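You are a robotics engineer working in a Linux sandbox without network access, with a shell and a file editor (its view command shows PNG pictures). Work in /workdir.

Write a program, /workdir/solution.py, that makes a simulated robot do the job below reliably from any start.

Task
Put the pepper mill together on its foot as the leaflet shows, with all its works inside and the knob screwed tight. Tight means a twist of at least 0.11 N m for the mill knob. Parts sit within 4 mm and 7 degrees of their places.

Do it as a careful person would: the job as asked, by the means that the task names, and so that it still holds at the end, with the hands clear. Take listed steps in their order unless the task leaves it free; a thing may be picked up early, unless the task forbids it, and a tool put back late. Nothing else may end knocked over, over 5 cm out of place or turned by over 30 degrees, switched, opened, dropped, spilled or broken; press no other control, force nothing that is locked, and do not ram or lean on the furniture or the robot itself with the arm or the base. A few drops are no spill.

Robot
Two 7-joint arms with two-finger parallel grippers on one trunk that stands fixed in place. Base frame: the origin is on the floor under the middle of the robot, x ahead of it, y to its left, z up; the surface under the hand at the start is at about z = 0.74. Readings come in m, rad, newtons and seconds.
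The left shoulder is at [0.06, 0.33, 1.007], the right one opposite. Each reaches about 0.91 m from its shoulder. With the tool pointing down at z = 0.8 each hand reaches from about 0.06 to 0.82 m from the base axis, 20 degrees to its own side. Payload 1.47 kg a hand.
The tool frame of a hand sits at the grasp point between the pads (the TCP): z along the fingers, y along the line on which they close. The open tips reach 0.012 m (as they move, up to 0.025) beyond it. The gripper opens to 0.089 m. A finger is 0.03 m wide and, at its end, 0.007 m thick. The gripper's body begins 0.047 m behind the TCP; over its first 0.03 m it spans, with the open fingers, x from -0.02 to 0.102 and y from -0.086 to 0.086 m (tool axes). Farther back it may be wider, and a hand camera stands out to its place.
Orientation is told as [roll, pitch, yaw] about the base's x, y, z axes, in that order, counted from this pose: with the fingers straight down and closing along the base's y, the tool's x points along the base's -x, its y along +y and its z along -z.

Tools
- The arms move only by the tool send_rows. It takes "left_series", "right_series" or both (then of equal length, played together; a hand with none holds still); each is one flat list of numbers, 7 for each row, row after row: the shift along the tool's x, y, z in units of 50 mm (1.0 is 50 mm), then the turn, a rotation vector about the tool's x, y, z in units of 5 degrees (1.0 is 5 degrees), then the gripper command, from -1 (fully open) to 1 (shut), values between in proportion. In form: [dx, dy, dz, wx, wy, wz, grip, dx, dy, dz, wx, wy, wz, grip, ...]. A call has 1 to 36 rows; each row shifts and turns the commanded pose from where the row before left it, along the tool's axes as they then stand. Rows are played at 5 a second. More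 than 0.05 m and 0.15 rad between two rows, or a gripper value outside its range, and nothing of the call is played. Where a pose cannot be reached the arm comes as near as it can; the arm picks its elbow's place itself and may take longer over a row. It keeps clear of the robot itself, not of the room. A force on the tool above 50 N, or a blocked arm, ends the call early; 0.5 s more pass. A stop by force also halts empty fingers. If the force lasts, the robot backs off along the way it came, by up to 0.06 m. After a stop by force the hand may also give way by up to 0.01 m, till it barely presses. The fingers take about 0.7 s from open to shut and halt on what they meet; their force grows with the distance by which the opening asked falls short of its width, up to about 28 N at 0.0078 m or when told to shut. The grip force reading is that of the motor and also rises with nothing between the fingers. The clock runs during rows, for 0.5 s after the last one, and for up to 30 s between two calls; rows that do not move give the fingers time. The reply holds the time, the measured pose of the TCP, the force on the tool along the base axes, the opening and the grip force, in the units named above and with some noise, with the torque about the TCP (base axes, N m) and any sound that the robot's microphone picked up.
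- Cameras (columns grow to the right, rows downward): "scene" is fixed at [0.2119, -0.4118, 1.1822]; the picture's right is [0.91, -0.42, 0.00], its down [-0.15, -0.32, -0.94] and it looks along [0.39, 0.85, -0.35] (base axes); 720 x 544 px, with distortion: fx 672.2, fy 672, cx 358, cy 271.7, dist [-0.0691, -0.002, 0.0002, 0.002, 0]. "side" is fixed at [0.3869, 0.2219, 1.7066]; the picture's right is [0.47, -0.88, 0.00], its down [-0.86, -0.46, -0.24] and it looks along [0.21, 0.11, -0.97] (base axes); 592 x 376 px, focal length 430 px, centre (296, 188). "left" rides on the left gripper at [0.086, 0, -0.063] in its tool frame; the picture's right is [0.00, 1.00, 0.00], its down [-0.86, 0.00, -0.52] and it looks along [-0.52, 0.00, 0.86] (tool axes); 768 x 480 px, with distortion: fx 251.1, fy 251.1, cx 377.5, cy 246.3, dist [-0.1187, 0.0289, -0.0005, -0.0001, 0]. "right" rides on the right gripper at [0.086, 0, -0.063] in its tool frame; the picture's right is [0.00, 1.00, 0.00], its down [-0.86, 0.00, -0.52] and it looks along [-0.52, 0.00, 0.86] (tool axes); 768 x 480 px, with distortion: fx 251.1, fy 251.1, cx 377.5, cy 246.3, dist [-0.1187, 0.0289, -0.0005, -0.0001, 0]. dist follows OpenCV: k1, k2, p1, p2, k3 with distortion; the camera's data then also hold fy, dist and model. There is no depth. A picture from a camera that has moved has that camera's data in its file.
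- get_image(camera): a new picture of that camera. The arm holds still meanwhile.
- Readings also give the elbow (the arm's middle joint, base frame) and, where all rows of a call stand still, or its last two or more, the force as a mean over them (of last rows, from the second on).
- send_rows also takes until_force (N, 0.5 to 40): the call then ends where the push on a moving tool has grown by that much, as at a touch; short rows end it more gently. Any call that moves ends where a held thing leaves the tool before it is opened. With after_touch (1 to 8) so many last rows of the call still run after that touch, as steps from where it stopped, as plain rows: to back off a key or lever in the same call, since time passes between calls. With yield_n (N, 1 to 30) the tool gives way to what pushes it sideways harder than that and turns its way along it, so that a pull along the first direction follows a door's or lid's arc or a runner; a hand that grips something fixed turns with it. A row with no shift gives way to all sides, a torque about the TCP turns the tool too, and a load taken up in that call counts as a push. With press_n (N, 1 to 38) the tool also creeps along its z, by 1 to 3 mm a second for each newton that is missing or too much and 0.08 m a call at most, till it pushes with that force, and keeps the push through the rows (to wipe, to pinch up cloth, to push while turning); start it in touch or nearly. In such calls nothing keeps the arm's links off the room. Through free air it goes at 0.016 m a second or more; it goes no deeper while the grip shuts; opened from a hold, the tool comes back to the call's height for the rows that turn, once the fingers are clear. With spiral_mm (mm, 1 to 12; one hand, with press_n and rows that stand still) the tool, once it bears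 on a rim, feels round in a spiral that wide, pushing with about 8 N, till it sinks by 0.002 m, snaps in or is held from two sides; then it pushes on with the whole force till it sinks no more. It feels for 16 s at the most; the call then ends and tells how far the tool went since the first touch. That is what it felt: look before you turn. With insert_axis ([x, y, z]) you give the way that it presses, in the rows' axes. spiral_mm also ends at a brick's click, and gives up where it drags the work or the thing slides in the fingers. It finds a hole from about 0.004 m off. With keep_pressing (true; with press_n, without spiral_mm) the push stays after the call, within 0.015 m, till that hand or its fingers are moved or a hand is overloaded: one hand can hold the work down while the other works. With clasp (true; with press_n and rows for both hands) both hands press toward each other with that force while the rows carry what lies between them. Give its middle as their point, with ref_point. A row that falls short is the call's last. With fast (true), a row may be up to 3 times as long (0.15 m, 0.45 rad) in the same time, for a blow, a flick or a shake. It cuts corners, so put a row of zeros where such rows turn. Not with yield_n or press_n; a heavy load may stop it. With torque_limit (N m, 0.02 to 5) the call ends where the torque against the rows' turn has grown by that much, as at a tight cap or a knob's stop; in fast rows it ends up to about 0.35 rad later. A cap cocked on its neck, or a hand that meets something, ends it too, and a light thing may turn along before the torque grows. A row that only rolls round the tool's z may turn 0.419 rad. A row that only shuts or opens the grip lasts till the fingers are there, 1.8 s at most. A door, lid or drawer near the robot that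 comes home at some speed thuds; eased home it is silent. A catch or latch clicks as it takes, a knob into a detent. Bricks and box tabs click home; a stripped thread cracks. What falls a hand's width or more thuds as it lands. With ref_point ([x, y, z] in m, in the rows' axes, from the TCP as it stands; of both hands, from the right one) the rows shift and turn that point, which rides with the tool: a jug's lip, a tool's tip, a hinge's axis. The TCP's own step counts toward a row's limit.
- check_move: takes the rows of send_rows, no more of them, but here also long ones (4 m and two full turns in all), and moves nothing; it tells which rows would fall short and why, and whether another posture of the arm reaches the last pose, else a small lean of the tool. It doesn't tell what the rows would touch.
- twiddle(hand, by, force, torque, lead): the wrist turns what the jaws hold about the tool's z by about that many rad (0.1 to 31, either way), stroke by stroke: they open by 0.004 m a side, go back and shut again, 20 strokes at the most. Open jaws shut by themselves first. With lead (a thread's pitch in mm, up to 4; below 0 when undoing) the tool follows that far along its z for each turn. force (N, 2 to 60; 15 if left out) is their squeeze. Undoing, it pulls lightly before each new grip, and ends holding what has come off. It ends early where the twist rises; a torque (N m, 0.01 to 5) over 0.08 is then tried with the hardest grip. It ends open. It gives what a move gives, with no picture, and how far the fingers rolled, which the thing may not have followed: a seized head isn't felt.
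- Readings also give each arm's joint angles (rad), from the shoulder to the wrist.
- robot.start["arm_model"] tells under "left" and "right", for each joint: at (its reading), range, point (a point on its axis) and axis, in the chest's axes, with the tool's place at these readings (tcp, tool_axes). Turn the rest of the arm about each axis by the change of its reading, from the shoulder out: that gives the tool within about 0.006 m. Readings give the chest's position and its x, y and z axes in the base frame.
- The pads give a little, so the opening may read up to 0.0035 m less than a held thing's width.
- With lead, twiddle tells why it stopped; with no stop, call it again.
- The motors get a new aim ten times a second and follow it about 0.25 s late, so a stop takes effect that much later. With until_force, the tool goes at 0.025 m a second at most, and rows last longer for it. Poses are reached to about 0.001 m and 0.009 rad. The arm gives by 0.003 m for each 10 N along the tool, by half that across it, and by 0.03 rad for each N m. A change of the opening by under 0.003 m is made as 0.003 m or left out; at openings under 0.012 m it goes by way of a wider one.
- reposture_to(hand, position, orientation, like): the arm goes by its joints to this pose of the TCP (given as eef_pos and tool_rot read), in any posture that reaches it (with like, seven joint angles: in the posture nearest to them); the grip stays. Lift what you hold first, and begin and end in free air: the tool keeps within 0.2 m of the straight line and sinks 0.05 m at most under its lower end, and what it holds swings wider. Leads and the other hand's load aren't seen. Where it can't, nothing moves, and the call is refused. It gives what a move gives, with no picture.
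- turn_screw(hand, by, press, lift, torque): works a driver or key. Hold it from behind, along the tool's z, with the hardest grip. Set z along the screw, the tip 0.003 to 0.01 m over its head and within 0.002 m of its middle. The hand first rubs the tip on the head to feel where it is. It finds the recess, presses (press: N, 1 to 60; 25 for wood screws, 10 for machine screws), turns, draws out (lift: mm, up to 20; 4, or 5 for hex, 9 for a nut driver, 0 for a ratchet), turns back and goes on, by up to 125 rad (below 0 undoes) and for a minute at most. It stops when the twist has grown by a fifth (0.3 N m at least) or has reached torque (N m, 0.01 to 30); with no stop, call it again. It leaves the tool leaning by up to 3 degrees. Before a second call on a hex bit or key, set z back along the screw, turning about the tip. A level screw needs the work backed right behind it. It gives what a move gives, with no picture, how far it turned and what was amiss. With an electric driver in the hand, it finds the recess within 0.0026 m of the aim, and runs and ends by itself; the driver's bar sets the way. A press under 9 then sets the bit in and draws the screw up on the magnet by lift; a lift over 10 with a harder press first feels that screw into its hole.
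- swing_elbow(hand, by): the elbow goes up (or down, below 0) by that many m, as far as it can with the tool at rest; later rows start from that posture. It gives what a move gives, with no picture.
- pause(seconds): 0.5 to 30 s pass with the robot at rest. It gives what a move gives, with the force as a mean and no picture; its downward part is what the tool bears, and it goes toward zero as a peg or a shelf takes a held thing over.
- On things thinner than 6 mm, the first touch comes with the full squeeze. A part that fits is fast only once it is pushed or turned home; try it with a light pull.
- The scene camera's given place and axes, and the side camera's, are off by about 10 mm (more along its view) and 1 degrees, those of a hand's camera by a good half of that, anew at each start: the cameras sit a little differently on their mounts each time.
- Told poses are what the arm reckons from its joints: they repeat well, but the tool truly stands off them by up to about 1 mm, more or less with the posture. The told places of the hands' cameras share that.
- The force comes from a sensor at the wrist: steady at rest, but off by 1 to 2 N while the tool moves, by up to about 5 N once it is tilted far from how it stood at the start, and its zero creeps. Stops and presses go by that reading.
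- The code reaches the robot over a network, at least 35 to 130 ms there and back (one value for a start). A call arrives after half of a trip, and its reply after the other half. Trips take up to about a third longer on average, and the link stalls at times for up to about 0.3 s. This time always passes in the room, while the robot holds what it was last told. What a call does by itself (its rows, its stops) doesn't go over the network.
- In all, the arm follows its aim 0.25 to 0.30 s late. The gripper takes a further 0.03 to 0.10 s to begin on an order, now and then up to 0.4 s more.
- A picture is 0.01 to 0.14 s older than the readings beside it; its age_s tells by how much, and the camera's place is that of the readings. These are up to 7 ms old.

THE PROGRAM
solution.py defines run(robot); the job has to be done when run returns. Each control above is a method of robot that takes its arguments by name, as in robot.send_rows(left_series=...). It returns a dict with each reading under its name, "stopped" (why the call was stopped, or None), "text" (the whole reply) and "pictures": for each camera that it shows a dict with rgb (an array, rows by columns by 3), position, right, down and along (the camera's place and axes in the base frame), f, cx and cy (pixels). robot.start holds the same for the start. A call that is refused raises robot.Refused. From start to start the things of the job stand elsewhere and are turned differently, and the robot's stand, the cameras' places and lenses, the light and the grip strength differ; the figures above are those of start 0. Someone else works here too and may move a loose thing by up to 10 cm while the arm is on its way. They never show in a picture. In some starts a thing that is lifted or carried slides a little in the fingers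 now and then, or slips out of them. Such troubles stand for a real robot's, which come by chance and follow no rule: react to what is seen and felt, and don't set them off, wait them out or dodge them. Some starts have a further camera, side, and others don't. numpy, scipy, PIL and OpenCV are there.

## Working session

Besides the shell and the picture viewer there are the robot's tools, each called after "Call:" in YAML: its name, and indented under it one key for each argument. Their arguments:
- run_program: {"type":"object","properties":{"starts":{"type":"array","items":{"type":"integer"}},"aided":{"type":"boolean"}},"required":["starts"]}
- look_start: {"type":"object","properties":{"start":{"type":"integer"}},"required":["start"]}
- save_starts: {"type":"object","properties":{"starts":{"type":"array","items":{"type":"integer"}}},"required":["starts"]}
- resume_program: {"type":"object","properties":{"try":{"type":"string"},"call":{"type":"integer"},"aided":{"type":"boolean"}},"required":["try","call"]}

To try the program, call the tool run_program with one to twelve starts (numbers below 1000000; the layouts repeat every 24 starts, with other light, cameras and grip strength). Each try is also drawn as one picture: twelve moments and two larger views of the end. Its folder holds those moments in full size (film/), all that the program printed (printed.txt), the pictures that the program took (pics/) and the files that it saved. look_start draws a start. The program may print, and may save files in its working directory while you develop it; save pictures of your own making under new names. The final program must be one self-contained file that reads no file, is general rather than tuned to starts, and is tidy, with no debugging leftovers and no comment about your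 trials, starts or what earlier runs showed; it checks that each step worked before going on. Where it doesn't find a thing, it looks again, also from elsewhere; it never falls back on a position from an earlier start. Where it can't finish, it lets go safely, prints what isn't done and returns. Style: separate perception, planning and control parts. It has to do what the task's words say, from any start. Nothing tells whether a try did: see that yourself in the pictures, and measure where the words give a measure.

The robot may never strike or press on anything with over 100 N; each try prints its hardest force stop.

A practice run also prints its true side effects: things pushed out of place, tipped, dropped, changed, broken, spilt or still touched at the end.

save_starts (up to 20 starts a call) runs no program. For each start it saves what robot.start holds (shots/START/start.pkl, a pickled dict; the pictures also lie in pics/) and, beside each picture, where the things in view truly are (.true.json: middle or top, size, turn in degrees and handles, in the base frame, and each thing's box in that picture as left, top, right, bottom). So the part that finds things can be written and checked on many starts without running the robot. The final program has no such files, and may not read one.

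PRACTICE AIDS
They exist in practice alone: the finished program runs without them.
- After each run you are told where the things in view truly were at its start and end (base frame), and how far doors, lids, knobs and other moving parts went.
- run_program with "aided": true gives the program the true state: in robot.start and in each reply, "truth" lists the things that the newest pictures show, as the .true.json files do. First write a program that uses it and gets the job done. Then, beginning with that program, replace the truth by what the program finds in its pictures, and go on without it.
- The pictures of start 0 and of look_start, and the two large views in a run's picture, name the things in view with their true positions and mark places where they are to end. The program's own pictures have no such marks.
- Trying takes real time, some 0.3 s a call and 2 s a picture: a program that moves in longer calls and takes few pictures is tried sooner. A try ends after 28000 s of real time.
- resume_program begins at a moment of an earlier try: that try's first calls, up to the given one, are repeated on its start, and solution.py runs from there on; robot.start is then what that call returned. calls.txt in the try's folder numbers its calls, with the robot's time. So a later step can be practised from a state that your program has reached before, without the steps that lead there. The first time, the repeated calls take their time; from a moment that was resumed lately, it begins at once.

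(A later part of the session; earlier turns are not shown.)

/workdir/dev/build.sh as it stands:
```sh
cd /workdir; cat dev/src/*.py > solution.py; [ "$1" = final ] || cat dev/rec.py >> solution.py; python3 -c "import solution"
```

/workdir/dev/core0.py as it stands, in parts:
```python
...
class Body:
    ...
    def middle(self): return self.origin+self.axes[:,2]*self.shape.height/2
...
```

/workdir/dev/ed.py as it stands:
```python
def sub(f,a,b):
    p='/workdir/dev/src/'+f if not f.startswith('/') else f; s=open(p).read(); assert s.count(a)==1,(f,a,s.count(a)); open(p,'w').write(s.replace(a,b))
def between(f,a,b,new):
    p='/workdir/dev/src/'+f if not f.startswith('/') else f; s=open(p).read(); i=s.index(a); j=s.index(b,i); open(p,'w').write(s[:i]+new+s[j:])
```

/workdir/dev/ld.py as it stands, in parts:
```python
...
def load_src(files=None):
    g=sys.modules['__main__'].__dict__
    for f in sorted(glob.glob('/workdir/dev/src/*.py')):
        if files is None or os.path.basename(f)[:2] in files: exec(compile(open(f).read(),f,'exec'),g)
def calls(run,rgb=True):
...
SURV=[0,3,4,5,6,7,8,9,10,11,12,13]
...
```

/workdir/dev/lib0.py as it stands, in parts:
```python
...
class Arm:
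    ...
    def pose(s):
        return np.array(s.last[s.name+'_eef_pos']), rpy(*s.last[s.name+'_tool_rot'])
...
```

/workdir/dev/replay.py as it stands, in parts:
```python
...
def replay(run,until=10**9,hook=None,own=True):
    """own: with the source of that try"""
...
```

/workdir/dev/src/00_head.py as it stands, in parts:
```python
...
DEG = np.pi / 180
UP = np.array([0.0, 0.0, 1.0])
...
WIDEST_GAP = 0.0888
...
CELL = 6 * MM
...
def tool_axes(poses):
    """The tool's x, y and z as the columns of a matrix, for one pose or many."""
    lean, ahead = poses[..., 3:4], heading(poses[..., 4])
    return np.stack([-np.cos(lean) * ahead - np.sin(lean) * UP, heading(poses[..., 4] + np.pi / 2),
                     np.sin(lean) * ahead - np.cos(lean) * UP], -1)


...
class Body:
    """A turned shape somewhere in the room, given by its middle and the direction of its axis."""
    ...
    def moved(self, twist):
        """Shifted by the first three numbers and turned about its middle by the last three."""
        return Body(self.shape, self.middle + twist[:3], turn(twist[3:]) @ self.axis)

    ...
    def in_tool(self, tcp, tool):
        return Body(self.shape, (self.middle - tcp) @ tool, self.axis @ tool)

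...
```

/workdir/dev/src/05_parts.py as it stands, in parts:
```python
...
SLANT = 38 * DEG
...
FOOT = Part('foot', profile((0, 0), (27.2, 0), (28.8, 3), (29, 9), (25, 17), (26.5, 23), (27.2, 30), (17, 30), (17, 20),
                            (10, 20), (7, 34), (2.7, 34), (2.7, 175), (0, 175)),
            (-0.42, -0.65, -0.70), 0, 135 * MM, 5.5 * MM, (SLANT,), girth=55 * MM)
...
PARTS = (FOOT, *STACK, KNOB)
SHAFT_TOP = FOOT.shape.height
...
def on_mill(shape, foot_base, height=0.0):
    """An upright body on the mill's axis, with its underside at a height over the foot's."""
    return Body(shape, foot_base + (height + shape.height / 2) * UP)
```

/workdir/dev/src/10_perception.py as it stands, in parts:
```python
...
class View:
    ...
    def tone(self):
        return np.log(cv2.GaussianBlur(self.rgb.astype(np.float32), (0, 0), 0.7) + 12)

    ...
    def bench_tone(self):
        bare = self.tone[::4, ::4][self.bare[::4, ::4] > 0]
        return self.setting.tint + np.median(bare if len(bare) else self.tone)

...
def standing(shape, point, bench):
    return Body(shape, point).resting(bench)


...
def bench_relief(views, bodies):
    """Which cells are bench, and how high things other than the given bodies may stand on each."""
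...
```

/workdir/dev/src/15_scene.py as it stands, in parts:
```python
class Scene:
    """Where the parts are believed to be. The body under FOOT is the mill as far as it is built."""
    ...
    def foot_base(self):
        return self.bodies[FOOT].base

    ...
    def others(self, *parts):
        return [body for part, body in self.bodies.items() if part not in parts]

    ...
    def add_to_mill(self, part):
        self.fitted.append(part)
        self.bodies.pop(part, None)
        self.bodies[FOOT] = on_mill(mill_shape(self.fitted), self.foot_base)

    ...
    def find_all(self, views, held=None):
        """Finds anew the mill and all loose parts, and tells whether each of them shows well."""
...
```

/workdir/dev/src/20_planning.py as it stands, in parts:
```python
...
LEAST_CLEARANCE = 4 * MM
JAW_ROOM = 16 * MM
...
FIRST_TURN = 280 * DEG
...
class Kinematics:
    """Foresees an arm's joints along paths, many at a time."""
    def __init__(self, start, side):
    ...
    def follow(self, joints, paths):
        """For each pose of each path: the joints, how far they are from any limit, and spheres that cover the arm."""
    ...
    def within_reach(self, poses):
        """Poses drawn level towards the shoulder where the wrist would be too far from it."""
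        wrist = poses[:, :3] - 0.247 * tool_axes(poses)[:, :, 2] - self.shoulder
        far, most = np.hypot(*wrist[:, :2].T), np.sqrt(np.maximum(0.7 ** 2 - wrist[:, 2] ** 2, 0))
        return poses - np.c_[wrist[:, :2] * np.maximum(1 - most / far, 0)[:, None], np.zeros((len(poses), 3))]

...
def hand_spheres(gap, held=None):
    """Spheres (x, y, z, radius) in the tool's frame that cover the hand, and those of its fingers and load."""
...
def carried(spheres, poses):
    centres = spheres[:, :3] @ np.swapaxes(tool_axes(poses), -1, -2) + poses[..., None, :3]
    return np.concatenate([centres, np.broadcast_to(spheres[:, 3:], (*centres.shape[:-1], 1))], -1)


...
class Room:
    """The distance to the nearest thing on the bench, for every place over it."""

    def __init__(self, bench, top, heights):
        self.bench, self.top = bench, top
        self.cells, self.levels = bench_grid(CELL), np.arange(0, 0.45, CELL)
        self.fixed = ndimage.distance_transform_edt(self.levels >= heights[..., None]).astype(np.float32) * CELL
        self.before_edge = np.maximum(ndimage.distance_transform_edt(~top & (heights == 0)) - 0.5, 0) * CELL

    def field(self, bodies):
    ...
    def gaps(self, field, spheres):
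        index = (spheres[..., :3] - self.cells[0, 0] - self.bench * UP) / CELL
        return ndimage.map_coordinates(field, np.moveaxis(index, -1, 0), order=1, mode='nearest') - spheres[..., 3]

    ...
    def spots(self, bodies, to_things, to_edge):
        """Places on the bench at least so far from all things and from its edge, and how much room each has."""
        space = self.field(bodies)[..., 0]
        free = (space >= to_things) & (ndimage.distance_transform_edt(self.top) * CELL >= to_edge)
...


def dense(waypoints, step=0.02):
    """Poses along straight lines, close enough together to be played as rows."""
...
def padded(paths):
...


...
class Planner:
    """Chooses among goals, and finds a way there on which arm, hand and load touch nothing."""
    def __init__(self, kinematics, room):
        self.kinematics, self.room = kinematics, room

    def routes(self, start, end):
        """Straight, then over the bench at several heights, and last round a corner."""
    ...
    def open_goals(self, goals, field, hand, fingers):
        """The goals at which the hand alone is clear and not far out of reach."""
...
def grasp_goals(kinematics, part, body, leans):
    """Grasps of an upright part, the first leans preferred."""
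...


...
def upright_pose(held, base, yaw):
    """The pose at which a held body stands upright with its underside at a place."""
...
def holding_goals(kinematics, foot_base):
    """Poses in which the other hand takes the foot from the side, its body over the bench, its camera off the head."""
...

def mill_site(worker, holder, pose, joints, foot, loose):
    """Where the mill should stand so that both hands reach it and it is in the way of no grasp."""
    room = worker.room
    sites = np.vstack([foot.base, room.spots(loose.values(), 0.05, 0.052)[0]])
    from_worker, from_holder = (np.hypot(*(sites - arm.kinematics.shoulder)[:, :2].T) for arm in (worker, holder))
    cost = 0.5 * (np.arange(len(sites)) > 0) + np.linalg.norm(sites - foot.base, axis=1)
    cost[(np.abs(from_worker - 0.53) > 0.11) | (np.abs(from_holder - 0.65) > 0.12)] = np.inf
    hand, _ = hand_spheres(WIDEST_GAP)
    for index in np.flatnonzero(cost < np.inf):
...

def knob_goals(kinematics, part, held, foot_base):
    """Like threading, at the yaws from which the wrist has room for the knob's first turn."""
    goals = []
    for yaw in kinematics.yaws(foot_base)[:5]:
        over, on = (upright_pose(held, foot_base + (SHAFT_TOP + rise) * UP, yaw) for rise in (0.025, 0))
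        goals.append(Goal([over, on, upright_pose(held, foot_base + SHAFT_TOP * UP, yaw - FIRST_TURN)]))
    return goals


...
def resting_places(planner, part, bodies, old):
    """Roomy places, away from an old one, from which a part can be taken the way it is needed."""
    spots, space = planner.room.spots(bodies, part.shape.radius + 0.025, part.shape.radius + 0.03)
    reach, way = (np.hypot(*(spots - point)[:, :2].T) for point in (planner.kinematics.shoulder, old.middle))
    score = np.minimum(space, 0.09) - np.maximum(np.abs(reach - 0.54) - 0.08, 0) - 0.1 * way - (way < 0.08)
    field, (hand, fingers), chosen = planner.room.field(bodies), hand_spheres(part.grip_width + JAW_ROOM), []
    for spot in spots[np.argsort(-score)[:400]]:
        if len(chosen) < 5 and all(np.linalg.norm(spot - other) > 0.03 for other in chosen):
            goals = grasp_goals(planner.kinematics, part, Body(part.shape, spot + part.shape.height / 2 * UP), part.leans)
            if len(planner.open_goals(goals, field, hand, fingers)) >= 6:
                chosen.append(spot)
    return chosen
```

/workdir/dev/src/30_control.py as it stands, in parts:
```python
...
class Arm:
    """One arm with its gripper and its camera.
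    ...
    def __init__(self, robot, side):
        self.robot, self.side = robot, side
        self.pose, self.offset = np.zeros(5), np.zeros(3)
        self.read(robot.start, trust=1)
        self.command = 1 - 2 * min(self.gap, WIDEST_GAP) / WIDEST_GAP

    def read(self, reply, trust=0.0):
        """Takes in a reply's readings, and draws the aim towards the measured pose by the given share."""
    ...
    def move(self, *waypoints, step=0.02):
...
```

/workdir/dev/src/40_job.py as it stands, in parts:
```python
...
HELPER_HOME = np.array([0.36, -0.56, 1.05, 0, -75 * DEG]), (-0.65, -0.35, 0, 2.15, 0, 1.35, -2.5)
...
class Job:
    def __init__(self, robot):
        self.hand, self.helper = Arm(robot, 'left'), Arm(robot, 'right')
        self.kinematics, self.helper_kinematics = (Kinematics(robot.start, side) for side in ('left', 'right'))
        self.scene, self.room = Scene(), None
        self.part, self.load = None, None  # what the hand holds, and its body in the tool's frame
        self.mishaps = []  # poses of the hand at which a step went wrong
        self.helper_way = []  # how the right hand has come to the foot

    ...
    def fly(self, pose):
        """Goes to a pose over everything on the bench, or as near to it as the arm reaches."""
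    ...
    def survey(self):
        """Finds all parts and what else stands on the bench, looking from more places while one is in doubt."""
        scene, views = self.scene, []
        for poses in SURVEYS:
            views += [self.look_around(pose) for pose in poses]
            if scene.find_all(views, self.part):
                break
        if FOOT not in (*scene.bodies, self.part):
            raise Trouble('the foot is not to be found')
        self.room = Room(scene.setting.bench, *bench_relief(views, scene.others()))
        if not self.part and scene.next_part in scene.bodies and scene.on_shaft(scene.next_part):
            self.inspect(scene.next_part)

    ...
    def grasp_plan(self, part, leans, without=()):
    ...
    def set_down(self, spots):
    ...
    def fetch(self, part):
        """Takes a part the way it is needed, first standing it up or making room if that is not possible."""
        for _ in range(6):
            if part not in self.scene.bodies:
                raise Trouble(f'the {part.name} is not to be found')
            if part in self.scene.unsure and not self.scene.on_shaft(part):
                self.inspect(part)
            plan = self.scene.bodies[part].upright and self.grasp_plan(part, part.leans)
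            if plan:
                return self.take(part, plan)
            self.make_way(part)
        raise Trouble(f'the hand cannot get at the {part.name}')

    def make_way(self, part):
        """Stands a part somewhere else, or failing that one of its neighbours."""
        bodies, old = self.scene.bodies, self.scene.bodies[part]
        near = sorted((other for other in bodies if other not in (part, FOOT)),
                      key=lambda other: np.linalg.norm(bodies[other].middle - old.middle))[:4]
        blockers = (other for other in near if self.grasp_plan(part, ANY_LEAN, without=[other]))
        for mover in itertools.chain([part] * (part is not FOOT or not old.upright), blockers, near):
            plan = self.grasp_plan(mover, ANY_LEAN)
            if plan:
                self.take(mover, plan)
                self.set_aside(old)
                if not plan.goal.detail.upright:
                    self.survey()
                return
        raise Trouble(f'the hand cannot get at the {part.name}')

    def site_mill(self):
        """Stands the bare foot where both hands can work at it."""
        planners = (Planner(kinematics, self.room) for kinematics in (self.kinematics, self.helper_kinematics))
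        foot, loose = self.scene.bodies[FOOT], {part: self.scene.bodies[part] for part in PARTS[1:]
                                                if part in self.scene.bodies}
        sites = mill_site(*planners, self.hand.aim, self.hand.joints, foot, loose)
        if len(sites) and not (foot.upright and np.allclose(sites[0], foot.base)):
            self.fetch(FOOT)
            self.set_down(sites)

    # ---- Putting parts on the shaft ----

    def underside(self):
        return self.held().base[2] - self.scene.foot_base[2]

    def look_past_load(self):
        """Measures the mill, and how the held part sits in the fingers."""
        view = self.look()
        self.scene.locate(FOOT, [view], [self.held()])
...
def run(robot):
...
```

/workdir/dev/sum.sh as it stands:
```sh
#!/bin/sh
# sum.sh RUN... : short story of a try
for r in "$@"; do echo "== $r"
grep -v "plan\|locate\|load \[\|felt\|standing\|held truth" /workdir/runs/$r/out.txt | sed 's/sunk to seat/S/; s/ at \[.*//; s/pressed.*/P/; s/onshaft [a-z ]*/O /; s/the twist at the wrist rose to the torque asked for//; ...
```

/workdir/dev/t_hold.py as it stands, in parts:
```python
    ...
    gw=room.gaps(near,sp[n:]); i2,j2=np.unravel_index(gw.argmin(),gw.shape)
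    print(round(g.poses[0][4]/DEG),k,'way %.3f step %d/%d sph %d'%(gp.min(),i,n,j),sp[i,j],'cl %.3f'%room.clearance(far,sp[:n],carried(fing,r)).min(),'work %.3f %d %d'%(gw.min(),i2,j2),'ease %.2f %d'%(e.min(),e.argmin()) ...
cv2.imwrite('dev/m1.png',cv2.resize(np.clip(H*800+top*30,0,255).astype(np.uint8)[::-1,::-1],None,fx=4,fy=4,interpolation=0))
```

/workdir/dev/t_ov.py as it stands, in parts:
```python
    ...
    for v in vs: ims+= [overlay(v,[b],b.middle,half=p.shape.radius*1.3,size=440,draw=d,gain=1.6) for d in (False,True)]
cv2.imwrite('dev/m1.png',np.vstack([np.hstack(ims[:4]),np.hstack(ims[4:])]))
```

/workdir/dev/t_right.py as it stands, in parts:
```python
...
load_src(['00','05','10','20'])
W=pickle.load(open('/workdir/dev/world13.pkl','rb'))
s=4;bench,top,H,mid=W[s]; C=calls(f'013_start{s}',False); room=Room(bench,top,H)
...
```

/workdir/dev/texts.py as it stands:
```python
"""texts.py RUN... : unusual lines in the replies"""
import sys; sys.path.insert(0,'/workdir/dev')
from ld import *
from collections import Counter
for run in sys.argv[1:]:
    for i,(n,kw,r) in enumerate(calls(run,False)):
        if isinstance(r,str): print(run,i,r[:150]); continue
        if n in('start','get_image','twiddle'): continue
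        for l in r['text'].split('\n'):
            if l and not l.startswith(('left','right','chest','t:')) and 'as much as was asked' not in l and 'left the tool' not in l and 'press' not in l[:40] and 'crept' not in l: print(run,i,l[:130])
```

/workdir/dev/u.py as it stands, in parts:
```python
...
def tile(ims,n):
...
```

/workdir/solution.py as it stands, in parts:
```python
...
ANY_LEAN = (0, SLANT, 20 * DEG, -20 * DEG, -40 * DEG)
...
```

```bash
cd /workdir; cat dev/replay.py; python3 dev/texts.py $(ls runs | grep ^029) | grep -v "heard: \(thud\)" | cut -c1-200 | head -20; sh dev/sum.sh 029_start128 029_start133 | cut -c1-260
```

```text
"""replay.py RUN : runs the present source on a recorded try; gives REPLAY hooks"""
import sys; sys.path.insert(0,'/workdir/dev')
from ld import *
class End(BaseException): pass
class Fake:
    class Refused(Exception): pass
    def __init__(s,run,until=10**9): s.C=calls(run); s.start=s.C[0][2]; s.n=0; s.until=until
    def __getattr__(s,name):
        def call(**kw):
            s.n+=1
            if s.n>=len(s.C) or s.n>s.until: raise End('end')
            n,k,r=s.C[s.n]
            if n!=name: raise End(f'deviates at {s.n}: {name} for {n}')
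            if isinstance(r,str): raise s.Refused(r)
            return r
        return call
def replay(run,until=10**9,hook=None,own=True):
    """own: with the source of that try"""
    src=open(f'/workdir/runs/{run}/solution.py').read().split('# ---- development recorder')[0] if own else ''.join(open(f).read() for f in sorted(glob.glob('/workdir/dev/src/*.py')))
    g=sys.modules['__main__'].__dict__; exec(compile(src,'sol','exec'),g)
    robot=Fake(run,until); J=[]; V={}
    old=g['Job'].__init__
    def init(s,r): J.append(s); old(s,r)
    g['Job'].__init__=init
    ol=g['Arm'].look
    def look(s,*a): v=ol(s,*a); V[robot.n]=v; v.truth=robot.C[robot.n][2].get('truth'); v.load=J[0].load; v.part=J[0].part; v.bodies=dict(J[0].scene.bodies); return v
    g['Arm'].look=look
    if hook: hook(g,robot)
    try: g['run'](robot)
    except (End,Exception) as e: print('replay:',repr(e)[:80])
    return J[0],V,robot
def save(ims,name,cols=4): cv2.imwrite(f'/workdir/pics/{name}.png',tile(ims,cols))
== 029_start128

[16] survey 7 True fitted 0 []
[16] take foot set_down foot
[31] take ring burr S + 0.92 O -0.2 0.35
[55] take spring S + -0.33 O -0.48 0.55
[78] take shaft guide S + 0.43 O 0.13 0.63
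[101] take maple band S + 0.45 O 0.17 0.53
[125] take barrel S + -0.07 O -0.44 0.56
[148] take collar S + 1.86 O -0.01 0.51
[170] take drive disc S + 0.04 O 0.14 0.63
[192] take head
[200] TROUBLE what is between the fingers is not as wide as the head
[220] survey 7 True fitted 7 [('head', ([660., 624., 759.]), 0)] LIE head 4 [660. 624. 760.] 0 0.7
[228] take head S + 0.16 O 2.57 0.56
[250] take brass spacer S + 14.08 P O -0.77 0.46
[270] take knob set_down knob LIE knob 4 [668. 212. 751.] 0 0.4
[294] take knob P P P P O 3.1 0.4 twiddle (False, 17.104) None [] twiddle (True, 14.8) [] twiddle (True, 0.122) [] O -0.3 0.4 cpu 32.14 calls 339
== 029_start133

[16] survey 7 True fitted 0 []
[16] take foot set_down foot
[31] take ring burr S + 0.53 O -0.76 0.21
[54] take spring S + 140.6 P S + -0.28 O 0.73 0.25
[82] take shaft guide S + 0.79 O 0.5 0.48
[105] take maple band S + 0.7 O 0.06 0.37
[129] take barrel set_down barrel LIE barrel 4 [584. 344. 775.] 0 0.62
[152] take barrel S + -0.45 O -0.55 0.49
[175] take collar S + 0.96 O 0.26 0.43
[197] take drive disc
[208] TROUBLE what the left hand held has slipped out of it O 29.73 -0.44
[228] survey 7 False fitted 6 missing ['drive disc'] [] O 29.92 -0.49
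[242] survey 14 True fitted 6 [('drive disc', ([582., 240., 754.]), 93)] LIE drive disc 4 [582. 240. 754.] 91 0.6
[251] take drive disc set_down drive disc
[280] survey 7 True fitted 6 [('drive disc', ([524., 297., 744.]), 0)] LIE drive disc 4 [524. 296. 744.] 0 0.69
[288] take drive disc S + -0.34 O -0.09 0.5
[310] take head S + 1.61 O 0.34 0.6
[332] take brass spacer S + 1.59 O -0.71 0.3
[351] take knob P P P P O 6.06 0.36
[378] TROUBLE the right hand cannot reach the foot
[394] survey 7 True fitted 10 []
[397] TROUBLE the right hand cannot reach the foot
[413] survey 7 True fitted 10 []
[416] TROUBLE the right hand cannot reach the foot
[432] survey 7 True fitted 10 []
[435] TROUBLE the right hand cannot reach the foot
[451] survey 7 True fitted 10 []
[454] TROUBLE the right hand cannot reach the foot
[470] survey 7 True fitted 10 []
[473] TROUBLE the right hand cannot reach the foot
[489] survey 7 True fitted 10 []
[492] TROUBLE the right hand cannot reach the foot cpu 56.59 calls 494
```

```bash
cd /workdir && cat > dev/t_hold2.py <<'E'
import sys; sys.path.insert(0,'/workdir/dev')
from replay import *
job,V,robot=replay('029_start133',380)
room=job.room; K=job.helper_kinematics; R=Planner(K,room); base=job.scene.foot_base; st=HELPER_HOME[0]; q=job.helper.joints
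print(base,st,job.helper.aim,q)
pickle.dump((room.bench,room.top,room.fixed,base),open('/tmp/r133.pkl','wb'))
mill=job.scene.bodies[FOOT]; far,near=room.field([mill]),room.field([]); hand,fing=hand_spheres(WIDEST_GAP)
for g in holding_goals(K,base):
  for k,r in list(enumerate(R.routes(st,g.poses[0])))[3:]:
    path=np.vstack([r,dense(g.poses)])[None]; tr,e,arm=K.follow(q,path); n=len(r)
    sp=np.concatenate([arm,carried(hand,path)],2)[0]; gp=room.gaps(far,sp[:n]); i,j=np.unravel_index(gp.argmin(),gp.shape)
    gw=room.gaps(near,sp[n:]); i2,j2=np.unravel_index(gw.argmin(),gw.shape)
    print(round(g.poses[0][4]/DEG),k,'way %.3f step %d/%d sph %d'%(gp.min(),i,n,j),'work %.3f %d %d'%(gw.min(),i2,j2),sp[n+i2,j2],'ease %.2f %d'%(e.min(),e.argmin()))
H=(room.fixed==0).sum(2)*CELL
im=cv2.cvtColor(np.clip(H*1200+room.top*30,0,255).astype(np.uint8),cv2.COLOR_GRAY2BGR); i,j=((base[:2]-[0.35,-0.4])/CELL).astype(int); cv2.circle(im,(int(j),int(i)),5,(0,0,255),-1)
a=cv2.resize(im[::-1,::-1],None,fx=3,fy=3,interpolation=0); b=cv2.imread('runs/029_start133/pics/000_side.png') if os.path.exists('runs/029_start133/pics/000_side.png') else cv2.imread('runs/029_start133/pics/000_scene.png')
b=cv2.resize(b,(a.shape[1],b.shape[0]*a.shape[1]//b.shape[1])); cv2.imwrite('dev/m1.png',np.vstack([a,b]))
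E
python3 dev/t_hold2.py | grep -v Setback
```

```text
replay: End('end')
[0.59 0.08 0.74] [ 0.36 -0.56  1.05  0.   -1.31] [ 0.36 -0.56  1.05  0.   -1.31] [-0.59 -0.35 -0.05  2.15 -0.02  1.33 -2.47]
-118 3 way 0.003 step 40/41 sph 31 work -0.012 2 30 [ 0.59 -0.07  0.81  0.02] ease 0.05 45
-118 4 way 0.003 step 48/49 sph 31 work -0.012 2 30 [ 0.59 -0.07  0.81  0.02] ease -0.03 54
-112 3 way 0.004 step 40/41 sph 31 work -0.009 4 17 [ 0.55 -0.06  0.82  0.04] ease 0.16 44
-112 4 way 0.004 step 49/50 sph 31 work -0.009 4 17 [ 0.55 -0.06  0.82  0.04] ease 0.11 54
-106 3 way 0.005 step 40/41 sph 14 work -0.018 4 17 [ 0.57 -0.07  0.82  0.04] ease 0.28 44
-106 4 way 0.005 step 49/50 sph 14 work -0.018 4 17 [ 0.57 -0.07  0.82  0.04] ease 0.25 53
-100 3 way 0.005 step 40/41 sph 14 work -0.028 4 17 [ 0.58 -0.07  0.82  0.04] ease 0.38 44
-100 4 way 0.005 step 50/51 sph 14 work -0.028 4 17 [ 0.58 -0.07  0.82  0.04] ease 0.36 57
-94 3 way 0.004 step 40/41 sph 23 work -0.032 6 1 [ 0.58 -0.07  0.82  0.05] ease 0.48 44
-94 4 way 0.004 step 50/51 sph 23 work -0.032 6 1 [ 0.58 -0.07  0.82  0.05] ease 0.43 57
-88 3 way 0.004 step 40/41 sph 23 work -0.029 6 1 [ 0.6  -0.07  0.82  0.05] ease 0.53 1
-88 4 way 0.004 step 51/52 sph 23 work -0.029 6 1 [ 0.6  -0.07  0.82  0.05] ease 0.51 58
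-82 3 way -0.004 step 41/42 sph 30 work -0.022 4 15 [ 0.6  -0.07  0.82  0.04] ease 0.53 1
-82 4 way -0.004 step 51/52 sph 30 work -0.022 4 15 [ 0.6  -0.07  0.82  0.04] ease 0.53 1
-76 3 way -0.007 step 41/42 sph 21 work -0.024 3 22 [ 0.68 -0.24  0.89  0.05] ease 0.53 1
-76 4 way -0.007 step 51/52 sph 21 work -0.024 3 22 [ 0.68 -0.24  0.89  0.05] ease 0.53 1
-70 3 way -0.010 step 41/42 sph 21 work -0.029 3 22 [ 0.71 -0.23  0.89  0.05] ease 0.53 1
-70 4 way -0.010 step 52/53 sph 21 work -0.029 3 22 [ 0.71 -0.23  0.89  0.05] ease 0.53 1
-64 3 way -0.017 step 42/43 sph 23 work -0.030 4 1 [ 0.68 -0.09  0.83  0.05] ease 0.39 43
-64 4 way -0.017 step 52/53 sph 23 work -0.030 4 1 [ 0.68 -0.09  0.83  0.05] ease 0.40 53
-58 3 way -0.035 step 42/43 sph 9 work -0.048 2 9 [ 0.68 -0.24  0.85  0.05] ease -2.03 42
-58 4 way -0.037 step 54/55 sph 9 work -0.049 2 9 [ 0.68 -0.24  0.85  0.05] ease -2.01 54
```

View /workdir/dev/m1.png

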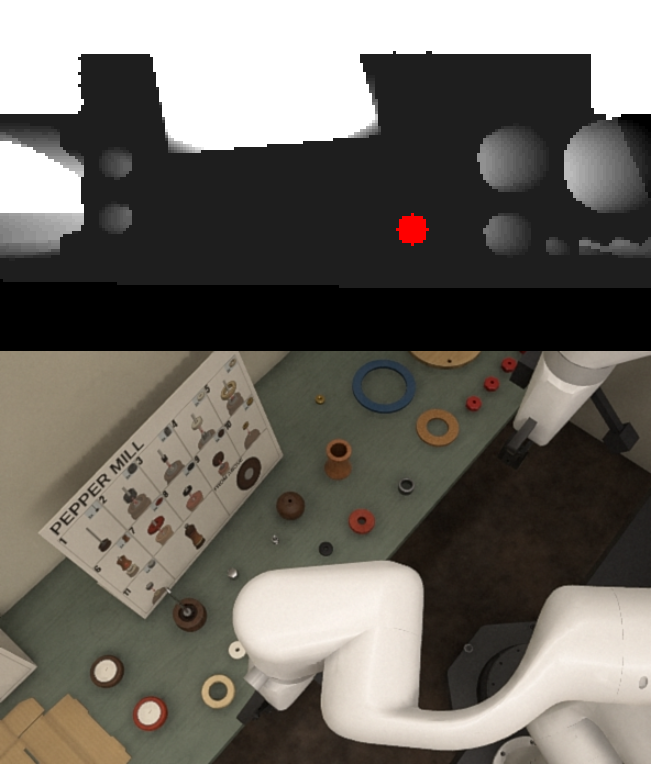

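```bash
cd /workdir && cat > dev/t_rel.py <<'E'
import sys; sys.path.insert(0,'/workdir/dev')
from replay import *
job,V,robot=replay('029_start133',17)
ims=[]
for n,view in list(V.items())[:7]:
    lit = np.abs(view.tone.mean(2) - view.bench_tone.mean()) < 0.6
    labels, _ = ndimage.label(ndimage.binary_opening((view.bare * view.clear > 0) & lit, iterations=2))
    wide = (labels > 0) & (np.bincount(labels.ravel())[labels] > 3000)
    wide = ndimage.binary_dilation(wide, iterations=2)
    im=view.rgb[:,:,::-1].copy(); im[(view.bare*view.clear>0)&~wide]=(255,0,255); im[wide]=im[wide]//2+np.array([0,100,0],np.uint8); ims.append(cv2.resize(im,(576,360),interpolation=cv2.INTER_AREA))
room=job.room; H=(room.fixed==0).sum(2)*CELL; print(H[(0.58-0.35)//CELL==np.arange(H.shape[0])][0][35:60]*1e3)
im=cv2.cvtColor(np.clip(H*1200+room.top*30,0,255).astype(np.uint8),cv2.COLOR_GRAY2BGR); ims.append(cv2.resize(im[::-1,::-1],(576,360),interpolation=0))
cv2.imwrite('dev/m1.png',tile(ims,3))
E
python3 dev/t_rel.py
```

```text
replay: End('end')
[ 0.  0.  0.  0.  6. 12. 12. 18. 18. 18. 24. 24. 30. 30. 36. 36. 36. 42. 42. 42.  0.  0.  0.  0.  0.]
```

View /workdir/dev/m1.png

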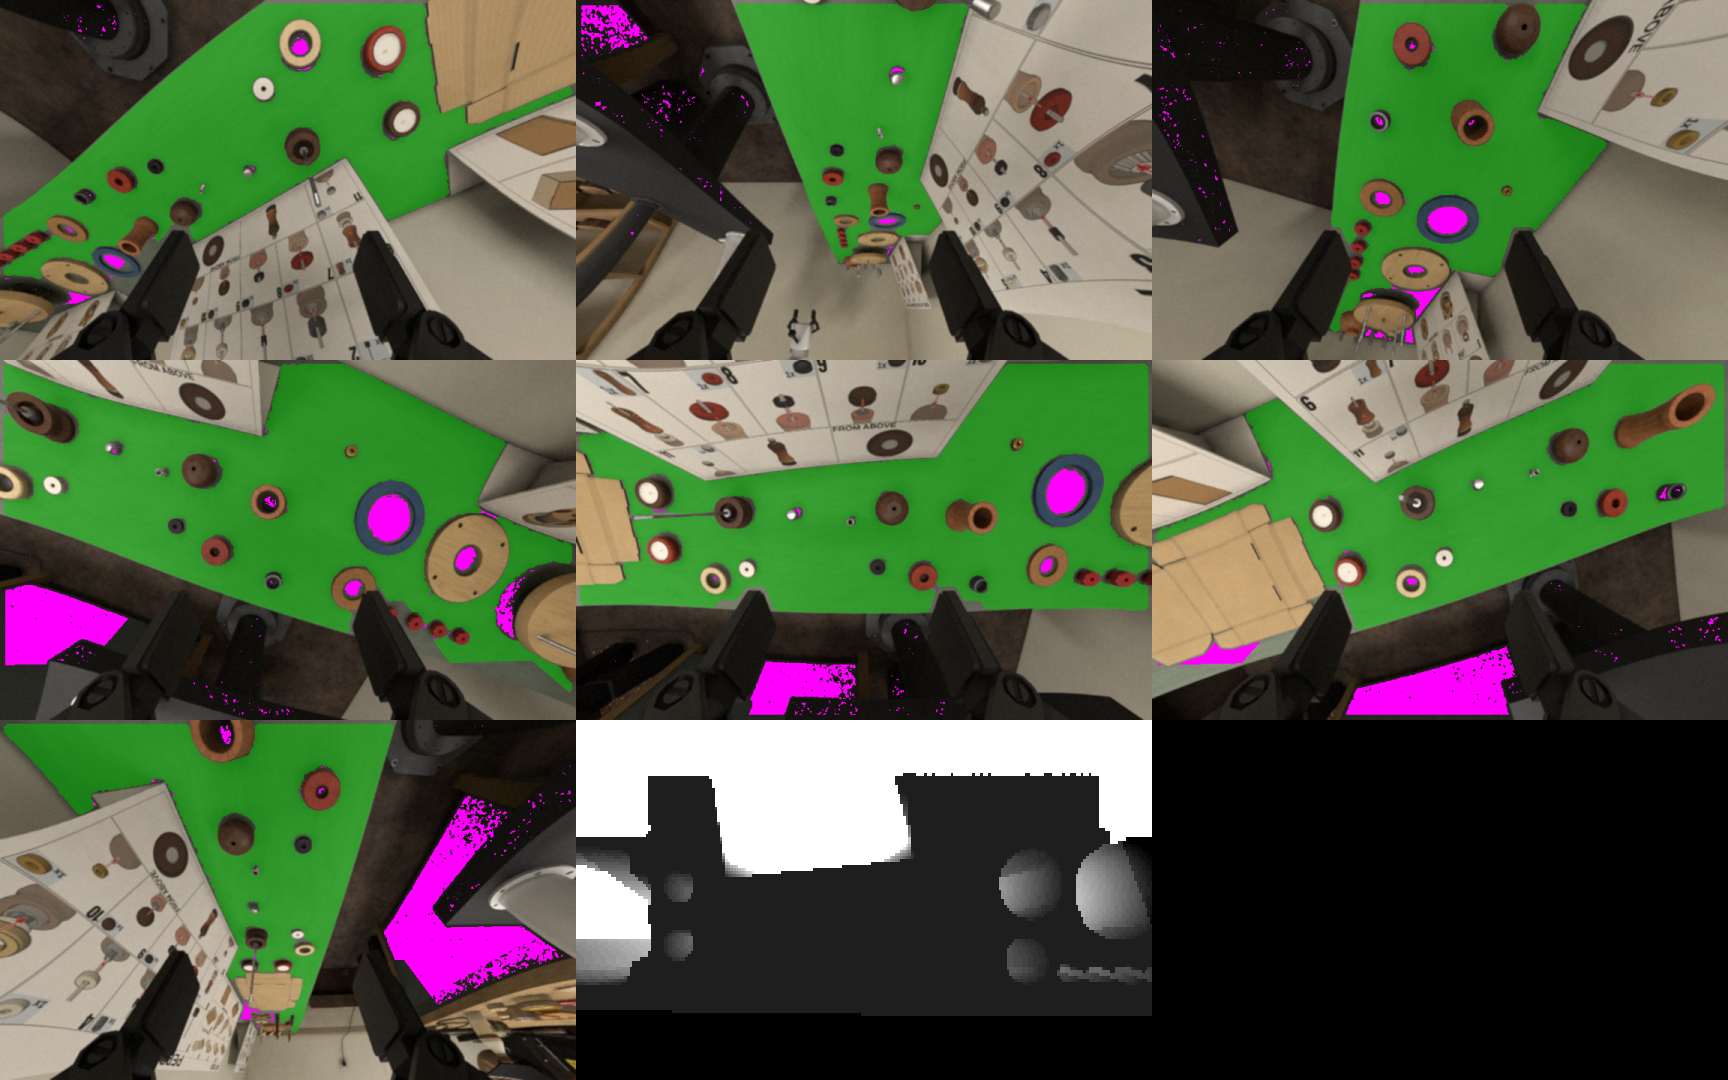

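```bash
cd /workdir && python3 - <<'E'
import sys; sys.path.insert(0,'dev')
from ed import *
f='20_planning.py'
between(f,"def mill_site(","def knob_goals",'''def crowds(body, sites):
    """Whether a body stands too near to each of the sites for the mill to be built there."""
    return np.linalg.norm((sites - body.middle)[..., :2], axis=-1) < body.spread + 0.05


def holding_room(holder, site):
    """About how many ways the other hand has to take the foot at a site with room to spare."""
    poses = np.array([goal.poses for goal in holding_goals(holder.kinematics, site)])
    clearance = holder.room.clearance(holder.room.fixed, carried(hand_spheres(WIDEST_GAP)[0], poses)).min(1)
    return (np.clip(clearance / 0.02, 0, 1) ** 2).sum()


def grasping_room(worker, pose, joints, part, body, others, sites):
    """About how many ways to take a part are left if the mill stands at each of the sites."""
    room, kinematics = worker.room, worker.kinematics
    field, (hand, fingers) = room.field(others), hand_spheres(part.grip_width + JAW_ROOM)
    goals = worker.open_goals(grasp_goals(kinematics, part, body, {*part.leans, SLANT}), field, hand, fingers)
    if not goals:
        return np.zeros(len(sites))
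    paths = padded([np.vstack([kinematics.within_reach(dense([pose, goal.poses[0]])), goal.poses]) for goal in goals])
    _, ease, arm = kinematics.follow(joints, paths)
    spheres = np.concatenate([arm[:, -1], carried(hand, paths[:, -1])], 1)
    spheres = spheres[(ease[:, -1] > 0.05) & (room.clearance(field, spheres) > LEAST_CLEARANCE)]
    beside = np.linalg.norm(spheres[None, :, :, :2] - sites[:, None, None, :2], axis=3) - FOOT.shape.radius
    above = spheres[..., 2] - room.bench - SHAFT_TOP
    gaps = np.hypot(np.maximum(beside, 0), np.maximum(above, 0)) - spheres[..., 3]
    return np.clip(gaps.min(2) / 0.03, 0, 1).sum(1)


def mill_sites(worker, holder, pose, joints, foot, loose):
    """The best places for the mill: both hands reach it, it is in the way of no grasp, and little has to be moved."""
    sites = np.vstack([foot.base, worker.room.spots([], 0.05, 0.052)[0]])
    from_worker, from_holder = (np.hypot(*(sites - arm.kinematics.shoulder)[:, :2].T) for arm in (worker, holder))
    sites = sites[(np.abs(from_worker - 0.53) < 0.11) & (np.abs(from_holder - 0.65) < 0.12)]
    way = np.linalg.norm(sites - foot.base, axis=1)
    cost = 0.5 * (way > 0) + way + [12 / (0.1 + holding_room(holder, site)) ** 2 for site in sites]
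    for index, (part, body) in enumerate(loose.items()):
        ways = grasping_room(worker, pose, joints, part, body, list(loose.values())[index + 1:], sites)
        blocking = 4 / (1 + ways) ** 2
        cost += np.where(crowds(body, sites) & (way > 0), 1.2, blocking - blocking.min(initial=4))
    return sites[np.argsort(cost)[:6]]


''')
sub(f,"spots, space = planner.room.spots(bodies, part","spots, space = planner.room.spots([*bodies, old], part")
sub(f,'''    def __init__(self, bench, top, heights):
        self.bench, self.top = bench, top
''','''    def __init__(self, bench, top, heights, earlier=None):
        if earlier:  # a thing is no higher than it was seen to be at most before
            heights = np.where(earlier.heights > 0, np.minimum(earlier.heights, heights), heights)
        self.bench, self.top, self.heights = bench, top, heights
''')
f='40_job.py'
sub(f,"*bench_relief(views, scene.others()))","*bench_relief(views, scene.others()), earlier=self.room)")
sub(f,"            if scene.find_all(views, self.part):","            if scene.find_all(views, self.part) and scene.next_part:")
sub(f,"            self.make_way(part)\n","            self.make_way(part, self.scene.bodies[part])\n")
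between(f,"    def make_way(self, part):","        blockers =",'''    def make_way(self, part, old):
        """Stands a part away from where the old body is, or failing that one of its neighbours."""
        bodies = self.scene.bodies
        near = sorted((other for other in bodies if other not in (part, FOOT)),
                      key=lambda other: np.linalg.norm(bodies[other].middle - bodies[part].middle))[:4]
''')
between(f,"    def site_mill(self):","    # ---- Putting parts",'''    def site_mill(self):
        """Stands the bare foot where both hands can work at it, first clearing that place if need be."""
        for _ in PARTS:
            foot, planners = self.scene.bodies[FOOT], (Planner(arm.kinematics, self.room) for arm in (self.hand, self.helper))
            loose = {part: self.scene.bodies[part] for part in PARTS[1:] if part in self.scene.bodies}
            sites = mill_sites(*planners, self.hand.aim, self.hand.joints, foot, loose)
            if not len(sites) or foot.upright and np.allclose(sites[0], foot.base):
                return
            crowding = [part for part, body in loose.items() if crowds(body, sites[0])]
            if not crowding:
                self.fetch(FOOT)
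                return self.set_down([site for site in sites if not any(crowds(body, site) for body in self.scene.others())])
            self.make_way(crowding[0], on_mill(FOOT.shape, sites[0]))

''')
s=open('dev/src/40_job.py').read()
s=s.replace("        self.kinematics, self.helper_kinematics = (Kinematics(robot.start, side) for side in ('left', 'right'))\n","").replace("self.helper_kinematics","self.helper.kinematics").replace("self.kinematics","self.hand.kinematics")
open('dev/src/40_job.py','w').write(s)
sub('30_control.py',"self.robot, self.side = robot, side\n","self.robot, self.side, self.kinematics = robot, side, Kinematics(robot.start, side)\n")
E
cat > dev/mock.py <<'E'
"""mock.py a b : planning-only runs of the job on random layouts"""
import sys; sys.path.insert(0,'/workdir/dev')
from ld import *
load_src()
W=pickle.load(open('/workdir/dev/world13.pkl','rb'))
class Rb:
    class Refused(Exception): pass
def play(s,poses,**o):
    poses=np.array(poses); tr,e,_=s.kinematics.follow(s.joints,np.vstack([poses,poses[-1:]])[None]); s.joints=tr[0,-1]; s.aim=poses[-1].copy(); s.pose=s.aim.copy(); s.axes=s.aim_axes=tool_axes(s.aim)
def reposture(s,pose,joints):
    s.joints=np.array(joints,float); play(s,np.tile(pose,(20,1)))
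def open_to(s,gap): s.command=float(np.clip(1-2*gap/WIDEST_GAP,-1,1)); s.gap=gap
Arm.play,Arm.reposture,Arm.open_to,Arm.holds,Arm.twiddle=play,reposture,open_to,lambda s,w:True,lambda s,*a:(True,0)
Job.look=lambda s:None; Job.look_past_load=lambda s:None; Job.look_around=lambda s,p:s.fly(p)
Scene.settle=lambda *a:None; Scene.locate=lambda s,p,*a:s.bodies[p]; Scene.confirm_knob=lambda *a:None; Scene.confirm_seat=lambda s,p,v:s.add_to_mill(p)
Scene.find_all=lambda *a:True
def pick_up(s,p,v): J.hand.gap=p.grip_width; LOG.append(p.name.split()[-1]); return s.bodies.pop(p).in_tool(J.hand.pose[:3],J.hand.axes)
Scene.pick_up=pick_up
Job.lower_to_seat=lambda s,yaw:s.hand.move(upright_pose(s.load,s.scene.foot_base+s.part.seat*UP,yaw))
Job.start_knob=lambda s,yaw:s.hand.move(upright_pose(s.load,s.scene.foot_base+SHAFT_TOP*UP,yaw-FIRST_TURN))
oldplan=Planner.plan
def plan(s,*a,**k):
    r=oldplan(s,*a,**k)
    if r: COST.append((round(float(r.cost),1),s.kinematics.mirror))
    return r
Planner.plan=plan
oi=Job.__init__
def init(s,r):
    global J; oi(s,r); J=s; s.scene.bodies=dict(B); s.scene.setting.bench=bench
Job.__init__=init
def layout(rng,room):
    B={}
    for p in rng.permutation(PARTS):
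        for _ in range(999):
            xy=np.array([rng.uniform(0.51,0.83),rng.uniform(-0.03,0.59),0]); b=standing(p.shape,xy,bench)
            if np.hypot(xy[0]-0.06,xy[1]-0.33)<0.83 and room.gaps(room.fixed,np.array([[*xy[:2],bench+0.01,p.shape.radius]]))[0]>0.035+0.03*(p is FOOT) and all(np.hypot(*(o.middle-b.middle)[:2])>o.spread+b.spread+0.034 for o in B.values()): break
        B[p]=b
    return B
for seed in (range(int(sys.argv[1]),int(sys.argv[2])) if len(sys.argv)==3 else map(int,sys.argv[1].split(','))):
    rng=np.random.default_rng(seed); s=SURV[seed%12]; bench,top,H,mid=W[s]; bench_relief=lambda *a:(top,H)
    robot=Rb(); robot.start=pickle.load(open(f'/workdir/runs/013_start{s}/calls.pkl','rb'))[2]
    B=layout(rng,Room(bench,top,H)) if seed>=12 else {p:Body(p.shape,mid[p.name]) for p in PARTS}
    LOG,COST,t=[],[],time.time(); run(robot); extra=Counter(LOG)-Counter(p.name.split()[-1] for p in PARTS[1:])
    print(seed,'site',J.scene.foot_base[:2] if FOOT in J.scene.bodies else None,'hold',[c for c,m in COST if m<0],'worst',max(c for c,m in COST if m>0),dict(extra),'%.0fs'%(time.time()-t),flush=True)
E
export OMP_NUM_THREADS=1; (python3 dev/mock.py 0 20 > /tmp/mock_a.txt 2>&1 &  python3 dev/mock.py 20 40 > /tmp/mock_b.txt 2>&1; wait); cat /tmp/mock_a.txt /tmp/mock_b.txt | uniq -c | cut -c5-200
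```

```text
  1 0 site [0.53 0.22] hold [1.5] worst 1.4 {'foot': 1} 8s
  1 1 site [0.52 0.24] hold [1.5] worst 1.9 {'foot': 1, 'guide': 1} 11s
  1 2 site [0.52 0.2 ] hold [1.4] worst 0.8 {'foot': 1} 9s
  1 3 site [0.53 0.27] hold [1.7] worst 2.8 {'foot': 1, 'knob': 1} 10s
  1 4 site [0.53 0.27] hold [1.7] worst 0.6 {'foot': 1} 8s
  1 5 site [0.52 0.24] hold [1.5] worst 2.2 {'foot': 1} 9s
  1 6 site [0.53 0.27] hold [1.7] worst 3.9 {'foot': 1, 'knob': 1} 10s
  1 7 site [0.53 0.24] hold [1.5] worst 6.2 {'foot': 1, 'knob': 1} 10s
  1 8 site [0.53 0.26] hold [1.6] worst 1.3 {'foot': 1, 'knob': 1} 11s
  1 9 site [0.53 0.26] hold [1.6] worst 2.6 {'foot': 1, 'guide': 1} 11s
  1 10 site [0.52 0.14] hold [1.5] worst 3.9 {'foot': 1} 9s
  1 11 site [0.53 0.27] hold [1.7] worst 1.5 {'disc': 1, 'foot': 1} 12s
  1 12 site [0.53 0.25] hold [1.6] worst 2.8 {'foot': 1} 7s
  1 13 site [0.53 0.24] hold [1.5] worst 0.7 {'foot': 1} 8s
  1 14 site [0.52 0.28] hold [1.7] worst 3.0 {'foot': 1} 8s
  1 15 site [0.53 0.26] hold [1.6] worst 1.4 {'foot': 1} 8s
  1 16 site [0.53 0.27] hold [1.7] worst 3.0 {'foot': 1, 'knob': 1} 9s
  1 17 site [0.55 0.26] hold [1.7] worst 1.1 {'foot': 1} 8s
  1 18 site [0.53 0.27] hold [1.7] worst 0.9 {'foot': 1} 8s
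  1 19 site [0.54 0.26] hold [1.7] worst 1.3 {'foot': 1} 8s
  1 20 site [0.51 0.17] hold [1.3] worst 0.9 {} 8s
  1 21 site [0.53 0.22] hold [1.5] worst 1.5 {'foot': 1} 8s
  1 22 site [0.54 0.24] hold [2.0] worst 1.2 {'foot': 1} 8s
  1 23 site [0.53 0.18] hold [1.3] worst 2.1 {'foot': 1} 8s
  1 24 site [0.53 0.19] hold [1.4] worst 0.9 {'foot': 1} 9s
  1 25 site [0.52 0.25] hold [1.6] worst 3.1 {'foot': 1} 9s
  1 26 site [0.52 0.26] hold [1.6] worst 2.0 {'foot': 1} 9s
  1 27 site [0.53 0.26] hold [1.6] worst 4.5 {'head': 1, 'foot': 1} 12s
  1 28 site [0.52 0.25] hold [1.6] worst 1.2 {'band': 1, 'foot': 1} 12s
  1 Setback: the brass spacer cannot be brought over the shaft.
  1 29 site [0.58 0.2 ] hold [1.5] worst 6.8 {'foot': 1, 'knob': 1, 'spacer': 1} 13s
  1 30 site [0.53 0.18] hold [1.3] worst 3.6 {'foot': 1} 9s
  1 31 site [0.52 0.14] hold [1.2] worst 1.1 {'foot': 1} 8s
  1 32 site [0.54 0.27] hold [1.7] worst 1.2 {'foot': 1, 'knob': 1} 10s
  1 33 site [0.53 0.21] hold [1.5] worst 3.1 {'foot': 1} 8s
  1 34 site [0.52 0.14] hold [1.5] worst 3.9 {'foot': 1, 'knob': 1} 10s
  1 35 site [0.53 0.26] hold [1.6] worst 7.6 {'foot': 1} 7s
  1 36 site [0.53 0.2 ] hold [1.4] worst 3.8 {'foot': 1, 'knob': 1} 10s
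  1 37 site [0.52 0.28] hold [1.7] worst 1.3 {'foot': 1} 8s
  1 38 site [0.52 0.27] hold [1.7] worst 1.1 {'foot': 1} 7s
  1 39 site [0.53 0.26] hold [1.6] worst 1.5 {'foot': 1} 7s
```

```bash
cd /workdir && python3 - <<'E'
import sys; sys.path.insert(0,'dev')
from ed import *
f='20_planning.py'
sub(f,"sites = np.vstack([foot.base, worker.room.spots([], 0.05, 0.052)[0]])","sites = np.vstack([foot.base] * bool(foot.upright) + [worker.room.spots([], 0.05, 0.052)[0]])")
sub('40_job.py',"if not len(sites) or foot.upright and np.allclose(sites[0], foot.base):","if not len(sites) or np.array_equal(sites[0], foot.base):")
E
export OMP_NUM_THREADS=1; (python3 dev/mock.py 40 98 > /tmp/mock_a.txt 2>&1 &  python3 dev/mock.py 98 156 > /tmp/mock_b.txt 2>&1; wait); cat /tmp/mock_a.txt /tmp/mock_b.txt | uniq -c | grep -A1 "Setback\|Not done\|Error\|hold \[[3-9]\|: [2-9]" | cut -c5-200; cat /tmp/mock_?.txt | grep -c site
```

```text
Still running in the background as job /tmp/bash_jobs.1000/e711658f3755 (pid 7606).
```

```bash
cat /tmp/bash_jobs.1000/e711658f3755/stdout /tmp/bash_jobs.1000/e711658f3755/stderr
```

```text
  7 Setback: the hand cannot get at the collar.
  1 Not done: the collar is not fitted, the drive disc is not fitted, the head is not fitted, the brass spacer is not fitted, the knob is not fitted, the knob is not tight.
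  1 124 site [0.53 0.27] hold [] worst 1.2 {'foot': 1, 'spacer': 41} 95s
  1 125 site [0.52 0.18] hold [1.3] worst 0.7 {'foot': 1} 10s
116
```

```bash
cd /workdir && cat > /tmp/x.py <<'E'
src=open('/workdir/dev/mock.py').read().split('for seed in')[0]; exec(src)
seed=124; rng=np.random.default_rng(seed); s=SURV[seed%12]; bench,top,H,mid=W[s]; room=Room(bench,top,H); B=layout(rng,room)
for p,b in B.items(): print(p.name,b.middle[:2],'reach %.3f'%np.hypot(*(b.middle[:2]-[0.06,0.33])),'gap %.3f'%room.gaps(room.fixed,np.array([[*b.middle[:2],bench+0.01,p.shape.radius]]))[0])
# real layouts
for s,(bench,top,H,mid) in W.items():
    room=Room(bench,top,H); print(s,' '.join('%s %.2f/%.3f'%(p.name[-4:],np.hypot(*(mid[p.name][:2]-[0.06,0.33])),room.gaps(room.fixed,np.array([[*mid[p.name][:2],bench+0.01,p.shape.radius]]))[0]) for p in PARTS if np.hypot(*(mid[p.name][:2]-[0.06,0.33]))>0.72 or room.gaps(room.fixed,np.array([[*mid[p.name][:2],bench+0.01,p.shape.radius]]))[0]<0.06))
E
python3 /tmp/x.py
```

```text
brass spacer [0.62 0.18] reach 0.583 gap 0.193
knob [0.56 0.58] reach 0.561 gap 0.057
spring [0.59 0.41] reach 0.539 gap 0.218
head [0.67 0.38] reach 0.614 gap 0.124
ring burr [0.73 0.  ] reach 0.750 gap 0.051
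foot [0.63 0.06] reach 0.627 gap 0.113
shaft guide [0.65 0.5 ] reach 0.617 gap 0.127
barrel [0.79 0.57] reach 0.764 gap 0.055
collar [ 0.81 -0.02] reach 0.826 gap 0.036
maple band [0.75 0.26] reach 0.696 gap 0.044
drive disc [0.76 0.36] reach 0.702 gap 0.050
0 burr 0.70/0.045 band 0.69/0.040
3 burr 0.70/0.054 uide 0.75/0.057 acer 0.71/0.044
4 rrel 0.63/0.020
5 ring 0.65/0.042 llar 0.66/0.050 knob 0.76/0.043
6 
7 rrel 0.62/0.020 disc 0.70/0.046
8 uide 0.71/0.032 head 0.71/0.041 acer 0.70/0.050 knob 0.72/0.037
9 band 0.61/0.023 llar 0.69/0.048 acer 0.82/0.026
10 acer 0.66/0.039 knob 0.74/0.084
11 uide 0.68/0.052 band 0.57/0.056 acer 0.69/0.052
12 foot 0.70/0.047 burr 0.71/0.034 uide 0.74/0.025 rrel 0.58/0.057 llar 0.69/0.047
13 foot 0.64/0.036 head 0.64/0.057 acer 0.82/0.063
```

```bash
cd /workdir && python3 - <<'E'
import sys; sys.path.insert(0,'dev')
from ed import *
between('40_job.py',"    def make_way(self, part, old):","            plan = self.grasp_plan(mover, ANY_LEAN)",'''    def movers(self, part):
        """The parts to move so as to get at one: itself, a neighbour that is in the way alone, or one of several."""
        bodies = self.scene.bodies
        if part is not FOOT or not bodies[part].upright:
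            yield part
        near = sorted((other for other in bodies if other not in (part, FOOT)),
                      key=lambda other: np.linalg.norm(bodies[other].middle - bodies[part].middle))[:5]
        if self.grasp_plan(part, ANY_LEAN, without=near):
            yield from (other for other in near if self.grasp_plan(part, ANY_LEAN, without=[other]))
            yield from near

    def make_way(self, part, old):
        """Stands a part, or failing that one of its neighbours, away from where the old body is."""
        for mover in self.movers(part):
''')
E
sh dev/build.sh; cp solution.py /tmp/sol_030.py
```

```text
(no output)
```

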